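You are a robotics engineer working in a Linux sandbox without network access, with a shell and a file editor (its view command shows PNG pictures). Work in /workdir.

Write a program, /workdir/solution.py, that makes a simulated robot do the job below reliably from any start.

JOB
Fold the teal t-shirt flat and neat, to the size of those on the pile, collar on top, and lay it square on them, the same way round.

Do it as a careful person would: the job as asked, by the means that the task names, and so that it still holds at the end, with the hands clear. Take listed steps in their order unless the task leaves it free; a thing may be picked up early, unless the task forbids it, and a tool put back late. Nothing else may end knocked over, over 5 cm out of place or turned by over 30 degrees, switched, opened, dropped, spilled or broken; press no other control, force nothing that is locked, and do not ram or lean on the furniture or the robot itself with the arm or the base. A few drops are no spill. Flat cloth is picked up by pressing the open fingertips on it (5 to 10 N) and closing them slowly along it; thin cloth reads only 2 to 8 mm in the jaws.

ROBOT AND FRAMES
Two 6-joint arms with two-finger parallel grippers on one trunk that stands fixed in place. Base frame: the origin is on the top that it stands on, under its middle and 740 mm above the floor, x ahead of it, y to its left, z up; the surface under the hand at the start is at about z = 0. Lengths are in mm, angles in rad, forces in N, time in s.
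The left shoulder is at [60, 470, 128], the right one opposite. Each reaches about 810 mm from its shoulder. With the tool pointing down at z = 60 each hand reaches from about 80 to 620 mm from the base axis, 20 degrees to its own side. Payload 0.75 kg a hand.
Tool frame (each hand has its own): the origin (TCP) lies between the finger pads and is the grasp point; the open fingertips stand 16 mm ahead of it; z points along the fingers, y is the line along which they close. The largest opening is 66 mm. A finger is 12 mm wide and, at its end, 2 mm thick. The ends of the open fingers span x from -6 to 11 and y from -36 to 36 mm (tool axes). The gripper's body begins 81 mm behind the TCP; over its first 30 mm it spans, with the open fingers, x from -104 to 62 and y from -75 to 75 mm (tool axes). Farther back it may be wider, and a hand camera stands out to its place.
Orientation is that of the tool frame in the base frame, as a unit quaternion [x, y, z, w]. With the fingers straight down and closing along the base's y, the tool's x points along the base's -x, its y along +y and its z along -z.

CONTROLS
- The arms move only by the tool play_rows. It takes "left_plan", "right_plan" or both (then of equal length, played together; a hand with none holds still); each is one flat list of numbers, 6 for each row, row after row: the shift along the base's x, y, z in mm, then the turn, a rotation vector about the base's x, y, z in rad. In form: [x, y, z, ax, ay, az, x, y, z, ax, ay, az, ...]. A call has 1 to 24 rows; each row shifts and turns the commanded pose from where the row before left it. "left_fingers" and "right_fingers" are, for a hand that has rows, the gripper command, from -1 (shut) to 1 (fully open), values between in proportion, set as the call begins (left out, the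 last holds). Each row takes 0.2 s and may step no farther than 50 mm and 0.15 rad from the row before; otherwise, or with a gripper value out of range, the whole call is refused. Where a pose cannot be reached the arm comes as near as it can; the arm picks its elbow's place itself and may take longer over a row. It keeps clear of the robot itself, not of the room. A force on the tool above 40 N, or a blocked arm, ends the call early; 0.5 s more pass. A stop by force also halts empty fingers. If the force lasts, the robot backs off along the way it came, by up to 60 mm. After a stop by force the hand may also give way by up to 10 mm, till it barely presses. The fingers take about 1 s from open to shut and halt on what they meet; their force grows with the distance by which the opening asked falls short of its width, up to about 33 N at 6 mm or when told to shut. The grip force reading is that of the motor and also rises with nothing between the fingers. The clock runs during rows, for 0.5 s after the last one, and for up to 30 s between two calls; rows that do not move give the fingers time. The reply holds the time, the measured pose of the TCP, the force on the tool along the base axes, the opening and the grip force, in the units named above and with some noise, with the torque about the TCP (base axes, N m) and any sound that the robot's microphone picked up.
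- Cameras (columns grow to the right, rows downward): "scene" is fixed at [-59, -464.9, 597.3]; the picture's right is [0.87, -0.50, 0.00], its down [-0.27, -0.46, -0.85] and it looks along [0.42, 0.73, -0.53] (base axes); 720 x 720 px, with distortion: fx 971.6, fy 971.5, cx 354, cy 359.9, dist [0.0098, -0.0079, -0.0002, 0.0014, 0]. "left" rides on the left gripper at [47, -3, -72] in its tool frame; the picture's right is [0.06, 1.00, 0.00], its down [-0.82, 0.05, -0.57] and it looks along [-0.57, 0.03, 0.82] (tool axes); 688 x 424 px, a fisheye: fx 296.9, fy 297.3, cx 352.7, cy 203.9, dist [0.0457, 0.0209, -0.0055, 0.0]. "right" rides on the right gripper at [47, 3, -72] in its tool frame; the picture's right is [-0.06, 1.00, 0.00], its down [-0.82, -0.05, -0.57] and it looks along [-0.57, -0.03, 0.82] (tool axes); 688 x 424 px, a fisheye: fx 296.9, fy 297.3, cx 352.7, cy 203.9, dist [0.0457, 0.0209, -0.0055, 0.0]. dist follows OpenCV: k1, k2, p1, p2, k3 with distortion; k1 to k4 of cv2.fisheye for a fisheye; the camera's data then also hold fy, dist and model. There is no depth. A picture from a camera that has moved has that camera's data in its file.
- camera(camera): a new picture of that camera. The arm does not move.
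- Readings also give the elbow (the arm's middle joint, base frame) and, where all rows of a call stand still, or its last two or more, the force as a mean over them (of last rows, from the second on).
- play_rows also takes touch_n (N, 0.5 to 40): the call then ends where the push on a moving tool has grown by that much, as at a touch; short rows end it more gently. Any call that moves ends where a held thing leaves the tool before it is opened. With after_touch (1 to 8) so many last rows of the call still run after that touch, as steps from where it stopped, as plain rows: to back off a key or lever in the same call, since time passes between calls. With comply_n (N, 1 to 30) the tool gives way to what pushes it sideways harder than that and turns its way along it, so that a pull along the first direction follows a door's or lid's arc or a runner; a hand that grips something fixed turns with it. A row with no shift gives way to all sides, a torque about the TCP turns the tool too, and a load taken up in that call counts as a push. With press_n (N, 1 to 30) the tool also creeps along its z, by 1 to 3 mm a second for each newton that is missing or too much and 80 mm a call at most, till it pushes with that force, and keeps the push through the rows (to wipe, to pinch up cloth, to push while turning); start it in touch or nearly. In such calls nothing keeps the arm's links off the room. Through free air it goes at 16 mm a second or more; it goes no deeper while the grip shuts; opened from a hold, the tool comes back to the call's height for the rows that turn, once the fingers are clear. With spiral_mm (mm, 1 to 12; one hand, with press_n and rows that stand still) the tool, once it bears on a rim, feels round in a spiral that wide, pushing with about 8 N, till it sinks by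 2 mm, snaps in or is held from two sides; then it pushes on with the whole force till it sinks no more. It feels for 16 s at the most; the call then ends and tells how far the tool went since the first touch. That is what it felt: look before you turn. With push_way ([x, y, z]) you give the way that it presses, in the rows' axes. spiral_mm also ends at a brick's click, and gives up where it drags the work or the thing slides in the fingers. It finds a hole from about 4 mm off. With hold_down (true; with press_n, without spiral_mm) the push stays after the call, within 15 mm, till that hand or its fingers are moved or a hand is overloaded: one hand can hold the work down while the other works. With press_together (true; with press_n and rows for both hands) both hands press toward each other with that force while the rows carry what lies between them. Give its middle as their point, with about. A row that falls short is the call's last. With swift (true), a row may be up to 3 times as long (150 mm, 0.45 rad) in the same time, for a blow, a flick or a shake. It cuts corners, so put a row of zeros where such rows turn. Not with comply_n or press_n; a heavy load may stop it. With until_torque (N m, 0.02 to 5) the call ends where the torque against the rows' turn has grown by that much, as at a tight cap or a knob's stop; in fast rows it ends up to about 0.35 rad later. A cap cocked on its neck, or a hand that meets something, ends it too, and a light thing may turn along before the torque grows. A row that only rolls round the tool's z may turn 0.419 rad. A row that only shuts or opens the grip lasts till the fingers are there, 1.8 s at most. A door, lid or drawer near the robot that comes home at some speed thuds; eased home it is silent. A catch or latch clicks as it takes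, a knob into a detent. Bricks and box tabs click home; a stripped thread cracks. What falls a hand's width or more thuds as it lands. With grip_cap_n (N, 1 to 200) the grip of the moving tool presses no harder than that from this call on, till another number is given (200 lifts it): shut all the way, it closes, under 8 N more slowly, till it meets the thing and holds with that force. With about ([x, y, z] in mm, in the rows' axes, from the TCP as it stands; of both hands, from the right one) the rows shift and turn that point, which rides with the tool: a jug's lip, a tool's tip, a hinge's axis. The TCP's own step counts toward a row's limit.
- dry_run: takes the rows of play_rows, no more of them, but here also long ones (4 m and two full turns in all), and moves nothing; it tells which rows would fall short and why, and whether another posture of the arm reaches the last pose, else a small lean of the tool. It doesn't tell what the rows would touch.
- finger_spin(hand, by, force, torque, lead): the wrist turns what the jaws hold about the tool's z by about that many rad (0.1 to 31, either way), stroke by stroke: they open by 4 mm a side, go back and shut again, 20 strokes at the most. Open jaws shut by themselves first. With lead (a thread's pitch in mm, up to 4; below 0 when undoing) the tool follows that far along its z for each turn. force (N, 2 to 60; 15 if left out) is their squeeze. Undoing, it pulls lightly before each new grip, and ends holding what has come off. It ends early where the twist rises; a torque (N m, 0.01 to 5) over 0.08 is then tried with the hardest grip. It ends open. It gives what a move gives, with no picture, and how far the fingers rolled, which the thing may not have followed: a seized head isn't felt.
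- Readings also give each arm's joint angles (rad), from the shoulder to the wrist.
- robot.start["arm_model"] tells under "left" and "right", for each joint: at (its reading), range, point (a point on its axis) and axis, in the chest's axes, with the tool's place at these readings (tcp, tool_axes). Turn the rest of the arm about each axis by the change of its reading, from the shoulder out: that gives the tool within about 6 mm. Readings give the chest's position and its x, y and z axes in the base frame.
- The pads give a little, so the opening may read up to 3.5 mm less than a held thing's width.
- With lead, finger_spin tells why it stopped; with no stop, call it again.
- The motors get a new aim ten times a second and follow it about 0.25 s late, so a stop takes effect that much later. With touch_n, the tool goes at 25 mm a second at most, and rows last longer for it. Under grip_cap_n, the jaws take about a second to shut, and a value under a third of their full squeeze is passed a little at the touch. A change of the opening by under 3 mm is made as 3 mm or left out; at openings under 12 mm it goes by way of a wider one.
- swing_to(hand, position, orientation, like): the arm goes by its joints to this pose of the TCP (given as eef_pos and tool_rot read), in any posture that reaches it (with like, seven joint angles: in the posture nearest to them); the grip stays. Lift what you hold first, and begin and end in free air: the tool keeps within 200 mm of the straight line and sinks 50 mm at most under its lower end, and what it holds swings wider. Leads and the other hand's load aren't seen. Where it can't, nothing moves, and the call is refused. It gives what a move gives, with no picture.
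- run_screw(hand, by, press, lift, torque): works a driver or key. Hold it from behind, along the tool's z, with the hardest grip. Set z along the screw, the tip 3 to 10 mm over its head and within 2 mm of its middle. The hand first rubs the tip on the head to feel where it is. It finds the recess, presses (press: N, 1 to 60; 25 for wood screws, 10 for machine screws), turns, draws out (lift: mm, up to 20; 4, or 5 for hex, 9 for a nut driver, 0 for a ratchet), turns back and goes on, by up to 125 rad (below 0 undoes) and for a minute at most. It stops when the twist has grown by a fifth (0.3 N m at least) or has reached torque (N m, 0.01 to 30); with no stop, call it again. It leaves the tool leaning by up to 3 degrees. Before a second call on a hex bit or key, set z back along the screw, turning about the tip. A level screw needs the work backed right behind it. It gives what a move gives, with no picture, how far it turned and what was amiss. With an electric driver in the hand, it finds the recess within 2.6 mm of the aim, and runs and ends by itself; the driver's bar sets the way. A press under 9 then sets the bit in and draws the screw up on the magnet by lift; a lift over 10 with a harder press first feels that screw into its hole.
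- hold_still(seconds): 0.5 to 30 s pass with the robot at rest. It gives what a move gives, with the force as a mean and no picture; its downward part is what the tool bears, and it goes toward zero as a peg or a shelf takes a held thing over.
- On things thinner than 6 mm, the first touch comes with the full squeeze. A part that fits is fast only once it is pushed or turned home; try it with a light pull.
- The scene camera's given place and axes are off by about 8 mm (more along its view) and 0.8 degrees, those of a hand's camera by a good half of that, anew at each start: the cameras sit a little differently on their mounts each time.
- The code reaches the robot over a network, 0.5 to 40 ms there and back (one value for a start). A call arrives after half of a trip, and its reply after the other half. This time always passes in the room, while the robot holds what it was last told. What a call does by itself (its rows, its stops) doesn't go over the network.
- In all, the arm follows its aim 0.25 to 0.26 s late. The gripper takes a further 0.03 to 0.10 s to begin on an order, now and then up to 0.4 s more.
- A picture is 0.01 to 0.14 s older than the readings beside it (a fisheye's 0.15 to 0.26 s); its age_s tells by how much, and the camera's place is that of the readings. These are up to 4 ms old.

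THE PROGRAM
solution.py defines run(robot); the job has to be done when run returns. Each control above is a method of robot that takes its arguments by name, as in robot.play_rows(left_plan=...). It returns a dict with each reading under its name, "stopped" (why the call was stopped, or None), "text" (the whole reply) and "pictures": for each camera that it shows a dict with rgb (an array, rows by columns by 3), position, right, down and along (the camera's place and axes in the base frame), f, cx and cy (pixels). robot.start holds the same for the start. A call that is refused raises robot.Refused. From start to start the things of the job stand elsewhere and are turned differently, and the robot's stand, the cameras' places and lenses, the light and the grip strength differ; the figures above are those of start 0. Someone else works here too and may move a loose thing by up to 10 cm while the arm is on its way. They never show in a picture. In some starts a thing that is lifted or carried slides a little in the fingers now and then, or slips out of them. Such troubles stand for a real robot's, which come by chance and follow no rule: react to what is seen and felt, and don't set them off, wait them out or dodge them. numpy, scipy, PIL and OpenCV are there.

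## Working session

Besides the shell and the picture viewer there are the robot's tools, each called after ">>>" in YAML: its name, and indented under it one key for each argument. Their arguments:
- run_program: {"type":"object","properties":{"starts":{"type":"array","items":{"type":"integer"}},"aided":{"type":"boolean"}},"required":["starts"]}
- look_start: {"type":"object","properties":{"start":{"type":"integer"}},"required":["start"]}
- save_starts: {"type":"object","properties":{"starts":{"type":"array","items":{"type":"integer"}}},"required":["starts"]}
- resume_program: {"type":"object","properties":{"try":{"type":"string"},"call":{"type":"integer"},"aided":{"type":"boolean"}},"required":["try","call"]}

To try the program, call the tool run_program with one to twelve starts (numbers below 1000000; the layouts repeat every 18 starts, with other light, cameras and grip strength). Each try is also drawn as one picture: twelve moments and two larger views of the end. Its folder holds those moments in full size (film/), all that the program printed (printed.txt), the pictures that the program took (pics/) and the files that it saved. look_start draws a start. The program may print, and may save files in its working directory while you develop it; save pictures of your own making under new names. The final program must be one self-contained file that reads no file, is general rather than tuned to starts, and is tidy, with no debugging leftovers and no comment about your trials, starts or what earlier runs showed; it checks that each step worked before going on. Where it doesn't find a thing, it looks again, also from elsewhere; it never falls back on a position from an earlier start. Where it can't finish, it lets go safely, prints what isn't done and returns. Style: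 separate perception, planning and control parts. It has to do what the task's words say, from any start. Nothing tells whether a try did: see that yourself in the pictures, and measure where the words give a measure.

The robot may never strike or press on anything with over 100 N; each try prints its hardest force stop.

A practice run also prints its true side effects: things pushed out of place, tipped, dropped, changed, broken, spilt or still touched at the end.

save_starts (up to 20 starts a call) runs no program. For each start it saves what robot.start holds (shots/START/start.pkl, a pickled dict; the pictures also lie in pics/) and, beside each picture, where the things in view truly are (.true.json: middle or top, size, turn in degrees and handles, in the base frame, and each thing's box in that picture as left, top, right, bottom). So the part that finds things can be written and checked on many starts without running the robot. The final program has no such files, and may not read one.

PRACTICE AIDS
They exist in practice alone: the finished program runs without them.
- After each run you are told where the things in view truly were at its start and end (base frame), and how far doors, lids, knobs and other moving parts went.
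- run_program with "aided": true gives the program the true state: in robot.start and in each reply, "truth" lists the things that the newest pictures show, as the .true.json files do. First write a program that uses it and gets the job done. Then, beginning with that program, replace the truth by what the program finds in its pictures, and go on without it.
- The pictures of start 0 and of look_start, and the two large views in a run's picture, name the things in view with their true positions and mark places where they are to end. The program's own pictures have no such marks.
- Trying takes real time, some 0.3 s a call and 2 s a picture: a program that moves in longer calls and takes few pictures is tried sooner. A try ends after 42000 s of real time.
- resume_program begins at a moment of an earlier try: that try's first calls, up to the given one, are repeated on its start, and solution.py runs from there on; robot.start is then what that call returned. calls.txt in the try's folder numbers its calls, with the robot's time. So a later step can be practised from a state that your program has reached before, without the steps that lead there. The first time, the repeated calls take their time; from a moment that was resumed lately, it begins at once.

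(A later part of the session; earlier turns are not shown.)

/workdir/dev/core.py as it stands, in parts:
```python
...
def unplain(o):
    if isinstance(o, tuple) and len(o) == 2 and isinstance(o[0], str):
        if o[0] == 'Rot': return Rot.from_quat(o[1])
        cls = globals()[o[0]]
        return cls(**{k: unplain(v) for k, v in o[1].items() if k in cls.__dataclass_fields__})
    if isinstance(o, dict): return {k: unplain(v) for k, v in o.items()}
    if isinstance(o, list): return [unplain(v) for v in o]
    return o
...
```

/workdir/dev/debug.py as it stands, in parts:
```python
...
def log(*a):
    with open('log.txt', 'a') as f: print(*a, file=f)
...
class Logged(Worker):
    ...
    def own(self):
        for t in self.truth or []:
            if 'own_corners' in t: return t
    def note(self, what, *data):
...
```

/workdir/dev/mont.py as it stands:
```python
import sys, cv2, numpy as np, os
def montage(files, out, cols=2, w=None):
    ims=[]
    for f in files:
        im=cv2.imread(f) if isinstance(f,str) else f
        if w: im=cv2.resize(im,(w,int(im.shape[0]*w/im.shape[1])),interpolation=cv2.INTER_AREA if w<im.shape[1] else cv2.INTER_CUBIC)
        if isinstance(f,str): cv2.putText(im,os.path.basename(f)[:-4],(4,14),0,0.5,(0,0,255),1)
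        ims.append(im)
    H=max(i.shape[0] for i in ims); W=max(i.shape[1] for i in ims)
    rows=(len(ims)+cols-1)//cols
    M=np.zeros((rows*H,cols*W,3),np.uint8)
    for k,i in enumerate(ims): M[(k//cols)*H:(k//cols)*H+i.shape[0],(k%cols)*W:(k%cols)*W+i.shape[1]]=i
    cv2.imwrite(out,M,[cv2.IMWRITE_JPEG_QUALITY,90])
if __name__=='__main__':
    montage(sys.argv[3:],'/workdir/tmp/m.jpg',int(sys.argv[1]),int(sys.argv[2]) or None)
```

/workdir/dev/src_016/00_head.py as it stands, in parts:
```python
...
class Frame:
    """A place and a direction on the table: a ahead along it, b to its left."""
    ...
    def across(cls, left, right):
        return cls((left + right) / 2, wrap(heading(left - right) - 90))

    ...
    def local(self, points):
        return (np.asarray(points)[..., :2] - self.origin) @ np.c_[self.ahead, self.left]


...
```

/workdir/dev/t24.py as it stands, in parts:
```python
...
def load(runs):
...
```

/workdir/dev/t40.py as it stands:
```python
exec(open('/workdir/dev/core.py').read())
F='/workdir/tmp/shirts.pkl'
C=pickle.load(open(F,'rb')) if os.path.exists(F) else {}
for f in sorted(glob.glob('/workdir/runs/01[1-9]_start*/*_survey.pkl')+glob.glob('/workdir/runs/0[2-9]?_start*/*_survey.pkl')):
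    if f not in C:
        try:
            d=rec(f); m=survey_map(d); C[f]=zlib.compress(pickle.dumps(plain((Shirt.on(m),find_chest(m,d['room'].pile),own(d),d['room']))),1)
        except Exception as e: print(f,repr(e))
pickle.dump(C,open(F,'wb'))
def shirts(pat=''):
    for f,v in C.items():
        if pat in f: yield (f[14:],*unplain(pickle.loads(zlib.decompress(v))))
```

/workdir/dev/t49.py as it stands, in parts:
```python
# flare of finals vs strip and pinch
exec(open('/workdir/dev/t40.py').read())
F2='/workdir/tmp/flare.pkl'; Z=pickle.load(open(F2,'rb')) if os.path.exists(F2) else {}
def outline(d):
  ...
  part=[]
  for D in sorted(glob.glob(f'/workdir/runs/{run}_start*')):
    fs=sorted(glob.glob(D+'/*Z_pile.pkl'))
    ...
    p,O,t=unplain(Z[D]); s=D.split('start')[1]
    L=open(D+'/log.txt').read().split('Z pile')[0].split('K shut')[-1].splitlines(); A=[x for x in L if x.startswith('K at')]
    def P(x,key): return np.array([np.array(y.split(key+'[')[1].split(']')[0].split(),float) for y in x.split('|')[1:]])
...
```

View /workdir/tmp/m.jpg

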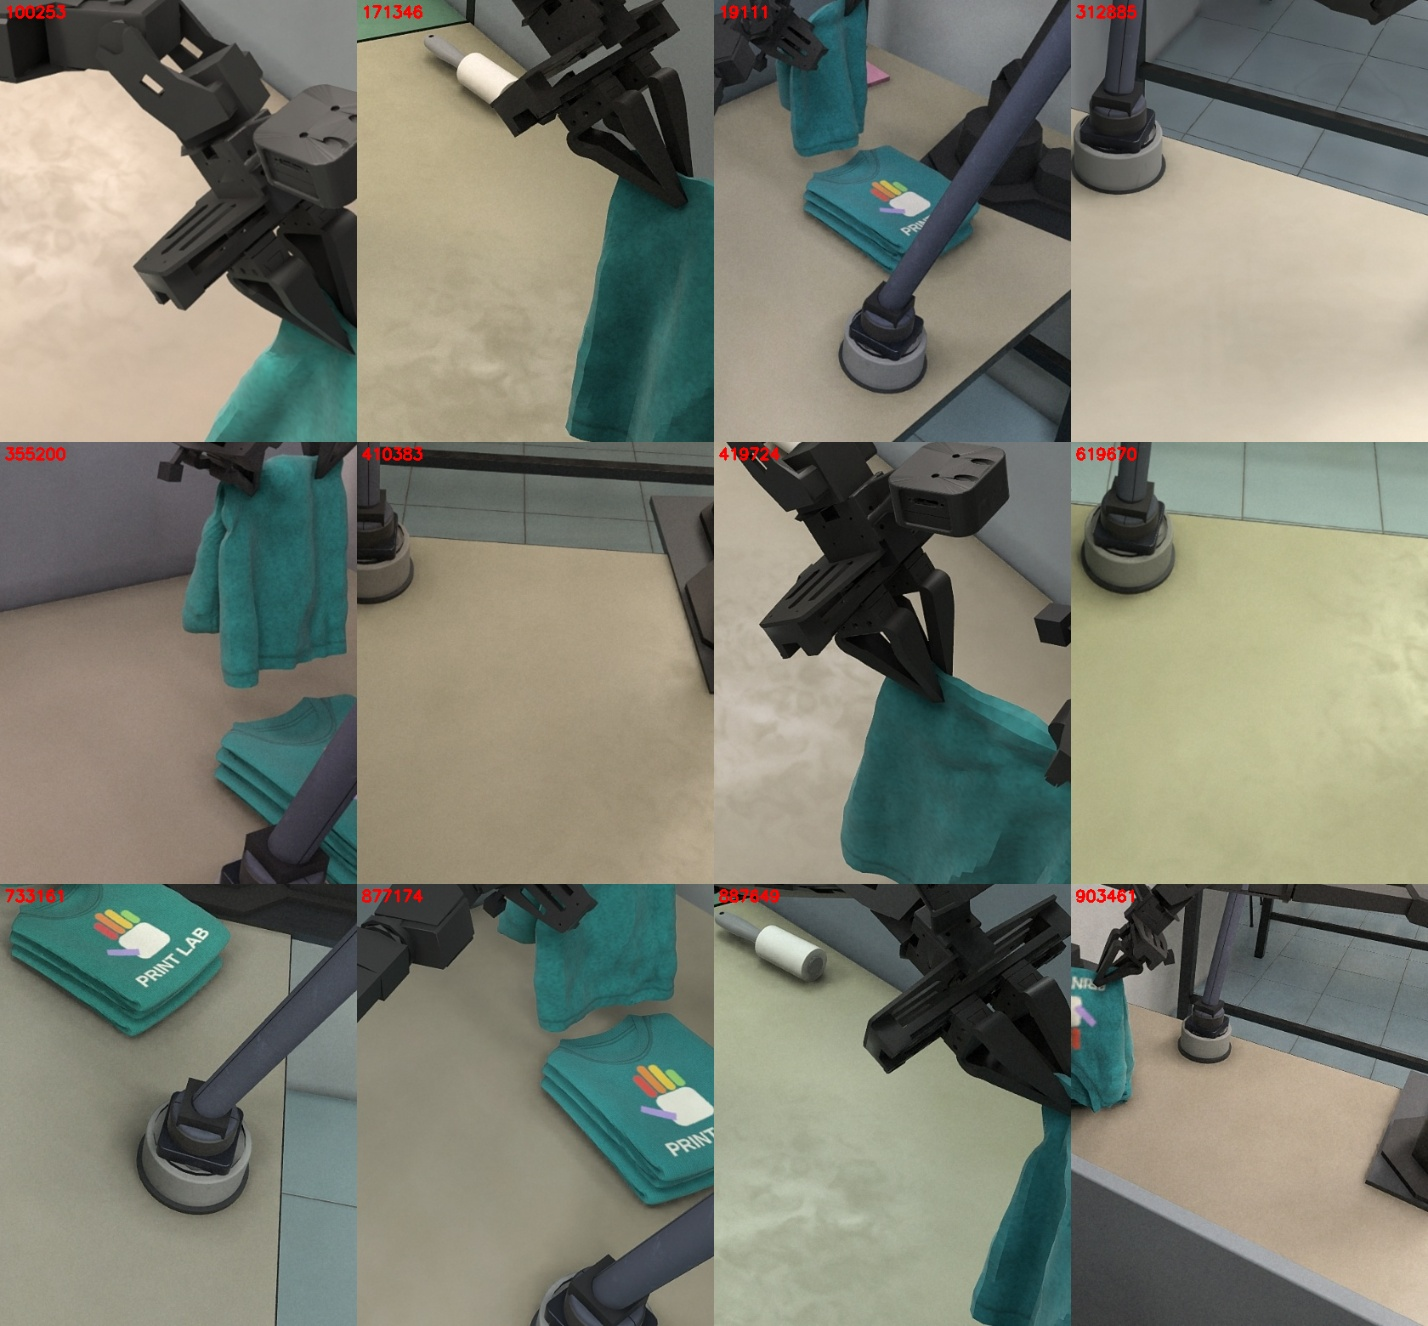

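View /workdir/runs/017_start171346/film.png

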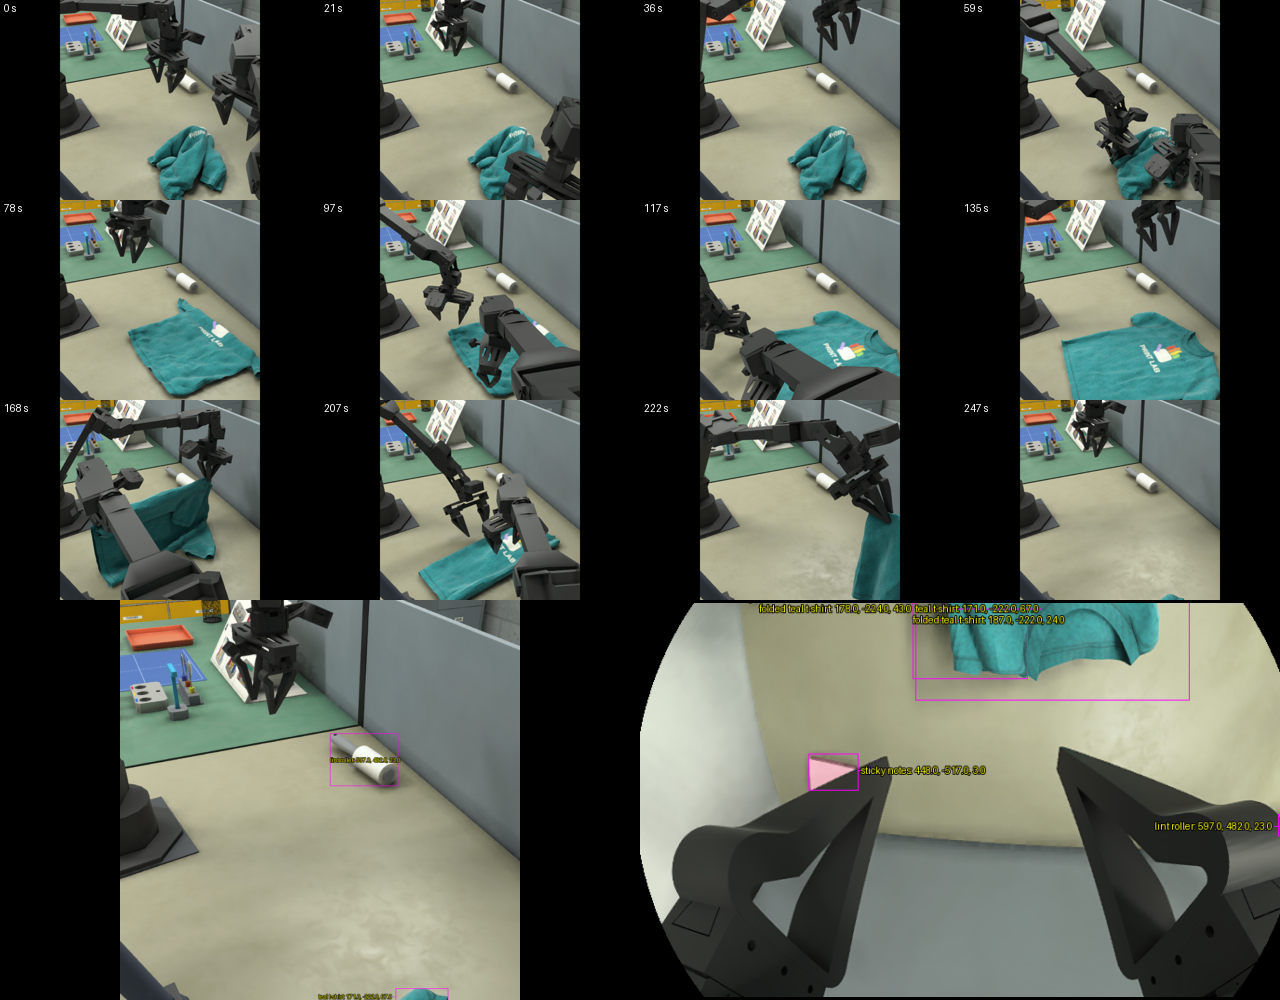

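```bash
cd /workdir/dev; cat > t50.py <<'E'
# hem corners and neck while hanging (relative to the hands) and at the end (pile frame)
exec(open('/workdir/dev/t40.py').read())
import re
Z=pickle.load(open('/workdir/tmp/flare.pkl','rb'))
I=lambda x:str(np.round(x).astype(int).ravel().tolist()).replace(', ',',')
R=[]
for run in sys.argv[1:]:
  for D in sorted(glob.glob(f'/workdir/runs/{run}_start*')):
    if D not in Z: continue
    p,O,t=unplain(Z[D]); s=D.split('start')[1]
    L=open(D+'/log.txt').read().split('Z pile')[0].split('K shut')[-1].splitlines(); A=[x for x in L if x.startswith('K at')]
    S=[x for x in L if x.startswith('K scene')]
    if not S or not t: continue
    def P(x,key): return np.array([np.array(y.split(key+'[')[1].split(']')[0].split(),float) for y in x.split('|')[1:]])
    pos=lambda x:P(x,' ')+P(x,'e=')
    H=pos(L[L.index(S[0])-1]); f=Frame.across(H[0,:2],H[1,:2])
    oc=np.array(eval(S[0].split('own=')[1].split(' neck')[0])); nk=np.array(eval(S[0].split('neck=')[1]))
    loc=lambda q:np.c_[f.local(q),q[:,2]-H[:,2].mean()]
    land=p.frame.local(pos(A[3]).mean(0))
    print(run,f'{s:>6}','hang hem',I(loc(oc[:2])),'neck',I(loc(nk[None])),'land',I(land),'end hem',I(p.frame.local(t['own_corners'][:2])-[0,land[1]]),'neck',I(p.frame.local(t['neck'])-[0,land[1]]),'max',I(O[9:].max(0)))
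E
python3 t50.py 013 014 016 017
```

```text
013 175398 hang hem [-12,47,-188,-13,-16,-192] neck [25,12,-185] land [133,-2] end hem [92,44,84,-53] neck [99,5] max [96,96]
013 220894 hang hem [-16,45,-186,-34,-16,-186] neck [21,9,-176] land [131,-4] end hem [79,20,48,-54] neck [97,-6] max [92,113]
013 267415 hang hem [-7,-12,-156,-30,-8,-175] neck [40,10,-197] land [130,-1] end hem [51,-25,38,-29] neck [123,-10] max [88,107]
013 273763 hang hem [-16,41,-190,-17,-7,-189] neck [23,36,-187] land [132,-3] end hem [80,38,70,-42] neck [104,21] max [98,95]
013 307334 hang hem [-16,72,-186,-18,-5,-190] neck [26,20,-176] land [131,-3] end hem [85,102,77,-37] neck [96,12] max [108,97]
013 344793 hang hem [-23,56,-184,-43,-1,-190] neck [15,8,-184] land [102,-2] end hem [74,13,62,-57] neck [90,3] max [105,113]
013 757901 hang hem [-17,40,-182,-33,10,-175] neck [21,21,-181] land [134,-3] end hem [85,32,67,-18] neck [102,-7] max [91,98]
013 770940 hang hem [-16,54,-194,-24,-23,-186] neck [30,17,-177] land [132,-3] end hem [94,66,63,-50] neck [93,14] max [98,104]
013 787667 hang hem [-14,54,-188,-35,-13,-180] neck [7,7,-182] land [131,1] end hem [97,52,92,-50] neck [107,13] max [108,95]
013 808770 hang hem [-11,28,-196,-43,-10,-180] neck [20,23,-182] land [133,-2] end hem [97,24,51,-38] neck [98,4] max [101,100]
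013 810171 hang hem [-7,67,-184,-9,7,-194] neck [34,23,-180] land [133,-2] end hem [84,31,69,-63] neck [103,1] max [98,113]
013 947895 hang hem [-19,50,-175,2,-10,-191] neck [33,25,-186] land [132,-1] end hem [79,16,67,-84] neck [109,10] max [107,117]
014 309294 hang hem [-17,33,-198,-8,-45,-190] neck [26,-7,-182] land [131,-3] end hem [86,48,81,-58] neck [92,17] max [95,98]
014 337807 hang hem [-23,29,-192,-28,-11,-185] neck [34,5,-188] land [133,-2] end hem [87,44,56,-27] neck [100,8] max [97,90]
014 361303 hang hem [-40,-12,-188,-22,-25,-183] neck [18,8,-172] land [131,-1] end hem [78,5,59,-35] neck [86,0] max [92,100]
014 639808 hang hem [-12,-5,-197,-23,-38,-178] neck [25,-9,-185] land [132,7] end hem [74,32,61,-48] neck [99,-1] max [96,98]
014 744519 hang hem [25,8,-203,-32,-37,-181] neck [81,4,-156] land [117,8] end hem [104,54,37,-76] neck [89,4] max [106,107]
014 787191 hang hem [-8,9,-202,-6,-28,-183] neck [44,5,-188] land [133,4] end hem [94,34,78,-62] neck [102,0] max [89,100]
014 846801 hang hem [8,24,-202,-18,-29,-181] neck [34,21,-183] land [134,2] end hem [98,48,73,-40] neck [101,4] max [94,96]
014 885191 hang hem [-8,35,-194,-19,-42,-182] neck [64,9,-172] land [132,-2] end hem [95,47,80,-72] neck [97,25] max [112,100]
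016 215449 hang hem [-14,37,-197,-17,-31,-182] neck [6,-24,-187] land [133,-6] end hem [80,71,55,-33] neck [90,-6] max [101,104]
016 244109 hang hem [-21,26,-181,-18,-64,-185] neck [31,-7,-188] land [133,-6] end hem [75,47,73,-81] neck [97,-4] max [96,113]
016 264785 hang hem [-7,14,-175,-3,-52,-181] neck [48,-9,-189] land [132,-18] end hem [67,31,65,-79] neck [105,26] max [99,115]
016 281544 hang hem [-10,42,-165,-12,-44,-182] neck [52,6,-192] land [133,-14] end hem [54,51,58,-67] neck [107,24] max [105,113]
016 365217 hang hem [-16,3,-187,-5,-56,-178] neck [25,-14,-200] land [131,-1] end hem [75,18,52,-67] neck [102,-14] max [87,115]
016 474758 hang hem [2,57,-204,-17,-40,-191] neck [40,6,-188] land [133,-13] end hem [94,76,76,-33] neck [97,20] max [100,102]
016 568180 hang hem [-18,67,-181,-26,-55,-177] neck [24,16,-194] land [131,-12] end hem [62,76,53,-55] neck [100,20] max [105,115]
016 643823 hang hem [-17,65,-166,-23,-53,-179] neck [31,-7,-186] land [132,-14] end hem [60,88,62,-48] neck [98,5] max [106,104]
016 815510 hang hem [-12,35,-179,-21,-47,-168] neck [47,-18,-201] land [131,-12] end hem [43,42,38,-55] neck [109,-2] max [94,119]
016 840540 hang hem [-6,17,-181,-24,-49,-175] neck [36,0,-190] land [134,-1] end hem [70,30,30,-54] neck [89,4] max [105,111]
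016 848331 hang hem [-3,22,-180,-7,-67,-180] neck [16,11,-199] land [134,0] end hem [76,48,23,-91] neck [113,-4] max [92,119]
016  91116 hang hem [-10,72,-183,-24,-40,-177] neck [25,0,-199] land [132,-11] end hem [69,76,39,-52] neck [98,7] max [99,118]
017 100253 hang hem [-24,20,-182,-8,-58,-193] neck [42,9,-178] land [132,0] end hem [79,23,77,-85] neck [94,3] max [97,107]
017 171346 hang hem [-27,5,-193,-2,-55,-199] neck [39,10,-188] land [131,-2] end hem [75,20,90,-88] neck [101,14] max [95,115]
017  19111 hang hem [-14,-6,-193,-17,-18,-195] neck [7,-18,-169] land [134,9] end hem [91,-2,91,-42] neck [88,-17] max [87,104]
017 312885 hang hem [7,12,-205,-5,-40,-201] neck [51,11,-170] land [133,7] end hem [104,25,88,-54] neck [90,-10] max [84,110]
017 355200 hang hem [-11,34,-190,-19,-29,-187] neck [35,-8,-188] land [132,-12] end hem [79,50,82,-20] neck [94,9] max [94,110]
017 410383 hang hem [-15,10,-196,-13,-10,-186] neck [31,-11,-173] land [134,-5] end hem [89,27,84,-17] neck [85,7] max [92,89]
017 419724 hang hem [-9,43,-204,-28,-19,-189] neck [29,3,-188] land [132,-6] end hem [97,51,80,-27] neck [96,14] max [95,92]
017 619670 hang hem [-19,46,-200,-16,-31,-191] neck [47,-6,-181] land [131,-10] end hem [90,58,82,-38] neck [95,10] max [103,102]
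017 733161 hang hem [-12,-22,-192,-29,-29,-192] neck [34,-4,-161] land [132,7] end hem [92,8,85,-70] neck [82,-8] max [100,106]
017 877174 hang hem [5,15,-202,-26,-50,-198] neck [54,-2,-166] land [132,8] end hem [94,39,89,-66] neck [85,-8] max [97,101]
017 887649 hang hem [1,25,-197,-14,-29,-186] neck [20,-4,-185] land [132,8] end hem [90,35,60,-48] neck [98,-8] max [89,92]
017 903461 hang hem [1,42,-190,-4,-40,-205] neck [46,1,-179] land [131,-10] end hem [95,52,105,-56] neck [98,3] max [97,105]
```

```bash
cd /workdir/runs/017_start171346; head -8 calls.txt | cut -c1-400; ls pics | head -20; ls pics | wc -l; cat pics/$(ls pics | grep json | sed -n 5p) | tr -d ' \n' | cut -c1-900; echo; cd /workdir/dev; cat core.py build.sh t27.py t40.py t25.py
```

```text
1 4.0 s play_rows
2 4.0 s camera
3 4.0 s camera
4 7.2 s play_rows
5 7.2 s camera
6 7.2 s camera
7 10.4 s play_rows
8 10.4 s camera
000_left.json
000_left.png
000_right.json
000_right.png
000_scene.json
000_scene.png
002_left.json
002_left.png
003_right.json
003_right.png
006_left.json
006_left.png
007_right.json
007_right.png
009_left.json
009_left.png
010_right.json
010_right.png
013_left.json
013_left.png
84
{"position":[114.6,-240.5,437.6],"right":[0.0913,0.9899,0.1085],"down":[0.9749,-0.111,0.1929],"along":[0.203,0.0883,-0.9753],"f":296.9,"cx":352.7,"cy":203.9,"fy":297.3,"dist":[0.0457,0.0209,-0.0055,0.0],"model":"fisheye","age_s":0.164}

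import glob, pickle, time, sys, os
for _f in sorted(glob.glob('/workdir/dev/src/[0-4]*.py')): exec(compile(open(_f).read(), _f, 'exec'))
sys.path.insert(0,'/workdir/dev')
from mont import montage
np.set_printoptions(suppress=True,precision=1,linewidth=170)
def show(m, pts=(), mask=None, text=''):
    T=m.rgb[...,::-1].copy()
    if mask is not False: cv2.drawContours(T,cv2.findContours((m.cloth if mask is None else mask).astype(np.uint8),cv2.RETR_LIST,cv2.CHAIN_APPROX_NONE)[0],-1,(0,255,255),1)
    for p,c in pts:
        i=-m.chart.frame.local(p)/m.chart.cell; cv2.circle(T,(int(round(i[1])),int(round(i[0]))),3,c,1)
    cv2.putText(T,text,(3,T.shape[0]-6),0,.5,(0,0,255),1)
    return T
import zlib
def unplain(o):
    if isinstance(o, tuple) and len(o) == 2 and isinstance(o[0], str):
        if o[0] == 'Rot': return Rot.from_quat(o[1])
        cls = globals()[o[0]]
        return cls(**{k: unplain(v) for k, v in o[1].items() if k in cls.__dataclass_fields__})
    if isinstance(o, dict): return {k: unplain(v) for k, v in o.items()}
    if isinstance(o, list): return [unplain(v) for v in o]
    return o
def rec(f): return unplain(pickle.loads(zlib.decompress(open(f, 'rb').read())))
def own(d):
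    for t in d['truth'] or []:
        if 'own_corners' in t: return t
def survey_map(d, chart=None, hide=True):
    return draw_map(d['data'][0], d['mounts'], chart or TABLE_CHART, d['room'].table + 5, d['room'] if hide else None)
import json
def layout(n):
    th={}
    for c in ['scene','left','right']:
        for t in json.load(open(f'/workdir/shots/{n}/pics/000_{c}.true.json'))['things']: th[(t['name'],tuple(t['centre']))]=t
    p=max([t for t in th.values() if 'folded' in t['name']],key=lambda t:t['top_z']); c=np.array(p['corners'])[:,:2]; cs=c[np.argsort(c[:,0])]; d=cs[2]+cs[3]-cs[0]-cs[1]
    f=Frame(c.mean(0),heading(d)); f=Frame(f.point(7),f.angle)
    return Room(p['top_z']-60,Frame(np.array([580.,0]),0.),Pile(f,213,176,p['top_z']-3))
def plain(o):
    if isinstance(o, Rot): return ('Rot', o.as_quat())
    if hasattr(o, '__dataclass_fields__'): return (type(o).__name__, {k: plain(getattr(o, k)) for k in o.__dataclass_fields__})
    if isinstance(o, dict): return {k: plain(v) for k, v in o.items()}
    if isinstance(o, (list, tuple)): return [plain(v) for v in o]
    return o

def aimed(fs): return [(g.centre,c) for x in fs if 'aim' in x for g,c in zip(rec(x)['data'][1].values(),((0,0,255),(255,0,0)))]
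#!/bin/bash
cd /workdir/dev; cat src/[0-4]*.py debug.py "$@" > ../solution.py
exec(open('/workdir/dev/core.py').read())
def sweep(views,chart,heights):
    cost=[]
    G=[cv2.cvtColor(v.rgb,cv2.COLOR_RGB2GRAY).astype(np.float32) for v in views]
    G=[cv2.GaussianBlur(g,(0,0),.8)-cv2.GaussianBlur(g,(0,0),4) for g in G]; G=[g/np.sqrt(cv2.GaussianBlur(g*g,(0,0),5)+1) for g in G]
    for z in heights:
        P=chart.points(z); S=[v.sample(g,P) for v,g in zip(views,G)]; W=[v.sample(v.clear*255,P)>250 for v in views]
        num=sum(S[i]*S[j]*(W[i]&W[j]) for i,j in itertools.combinations(range(len(S)),2)); den=sum((W[i]&W[j])*1. for i,j in itertools.combinations(range(len(S)),2))
        cost.append(cv2.GaussianBlur(num.astype(np.float32),(0,0),7/chart.cell)/(cv2.GaussianBlur(den,(0,0),7/chart.cell)+.05))
    return heights[np.argmax(cost,0)].astype(np.float32)
def surface(d,p,z):
    ch=Chart.around(p.frame,290,290,1.0); H=sweep(d['data'][0],ch,np.arange(z-35,z+35,1.5)); H=ndimage.median_filter(H,11)
    P=np.dstack([ch.points(),H]); ch2=replace(ch); ch2.points=lambda h:P
    return H,draw_map(d['data'][0],d['mounts'],ch2,0)
def finals(run,S=()):
    """first Z look after each stacking"""
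    for s in S or sorted([f.split('start')[1] for f in glob.glob(f'/workdir/runs/{run}_start*')],key=int):
        fs=sorted(glob.glob(f'/workdir/runs/{run}_start{s}/[0-9]*.pkl'))
        for a,b in zip(fs,fs[1:]):
            if b.endswith('Z_pile.pkl') and not a.endswith('Z_pile.pkl'): yield s,b
if __name__=='__main__':
  ims=[]
  for s,f in finals(sys.argv[1],sys.argv[2:]):
    d=rec(f); p=d['room'].pile; H,m=surface(d,p,p.top+25); c=145; core=H[c-85:c+80,c-70:c+70]-p.top
    top=draw_map(d['data'][0],d['mounts'],Chart.around(p.frame,290,290,1.0),p.top+22); im=show(top,[],False,f'{s} L{int(s)%18}'); cv2.rectangle(im,(int(c-p.width/2),int(c-p.length/2)),(int(c+p.width/2),int(c+p.length/2)),(0,0,255),1); ims.append(im)
    im=cv2.applyColorMap(np.clip((H-p.top)*5,0,255).astype(np.uint8),cv2.COLORMAP_JET); im[~m.cloth]=255; ims.append(im)
    ch=find_chest(top,p); t=own(d); txt=f"{s} L{int(s)%18} h{np.percentile(core,[5,50,95]).round().astype(int)} sd {core.std():.1f}"
    if ch: txt+=f" print {p.frame.local(ch.origin).round().astype(int)} {ch.angle-p.frame.angle:.0f} err {stacking_error(top,ch,p):.0f}"
    if t:
        q=max([t for t in d['truth'] if 'folded' in t['name']],key=lambda t:t['top_z']); L=lambda x:p.frame.local(x).round().astype(int).tolist()
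        txt+=f" thick {t['top_z']-q['top_z']:.0f} neck {L(t['neck'])} hem {L(t['own_corners'][:2])} sl {L(t['own_corners'][2:])}"
    print(txt)
  montage(ims,'/workdir/tmp/m.jpg',6,265)
exec(open('/workdir/dev/core.py').read())
F='/workdir/tmp/shirts.pkl'
C=pickle.load(open(F,'rb')) if os.path.exists(F) else {}
for f in sorted(glob.glob('/workdir/runs/01[1-9]_start*/*_survey.pkl')+glob.glob('/workdir/runs/0[2-9]?_start*/*_survey.pkl')):
    if f not in C:
        try:
            d=rec(f); m=survey_map(d); C[f]=zlib.compress(pickle.dumps(plain((Shirt.on(m),find_chest(m,d['room'].pile),own(d),d['room']))),1)
        except Exception as e: print(f,repr(e))
pickle.dump(C,open(F,'wb'))
def shirts(pat=''):
    for f,v in C.items():
        if pat in f: yield (f[14:],*unplain(pickle.loads(zlib.decompress(v))))
exec(open('/workdir/dev/core.py').read())
run=sys.argv[1]; ims=[]
for s in sys.argv[2:] or sorted([f.split('start')[1] for f in glob.glob(f'/workdir/runs/{run}_start*')],key=int):
    im=cv2.imread(sorted(glob.glob(f'/workdir/runs/{run}_start{s}/film/*.png'))[-1]); m=blob(ndimage.binary_opening(tealness(im[...,::-1])>.22,iterations=3)); r,c=np.argwhere(m).mean(0).astype(int)
    im=cv2.copyMakeBorder(im,200,200,200,200,0)[r+80:r+320,c+70:c+330]; im=cv2.resize(im,None,fx=1.8,fy=1.8,interpolation=cv2.INTER_CUBIC); cv2.putText(im,s,(4,20),0,.7,(0,0,255),2); ims.append(im)
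montage(ims,'/workdir/tmp/m.jpg',4 if len(ims)>6 else 3,400)
```

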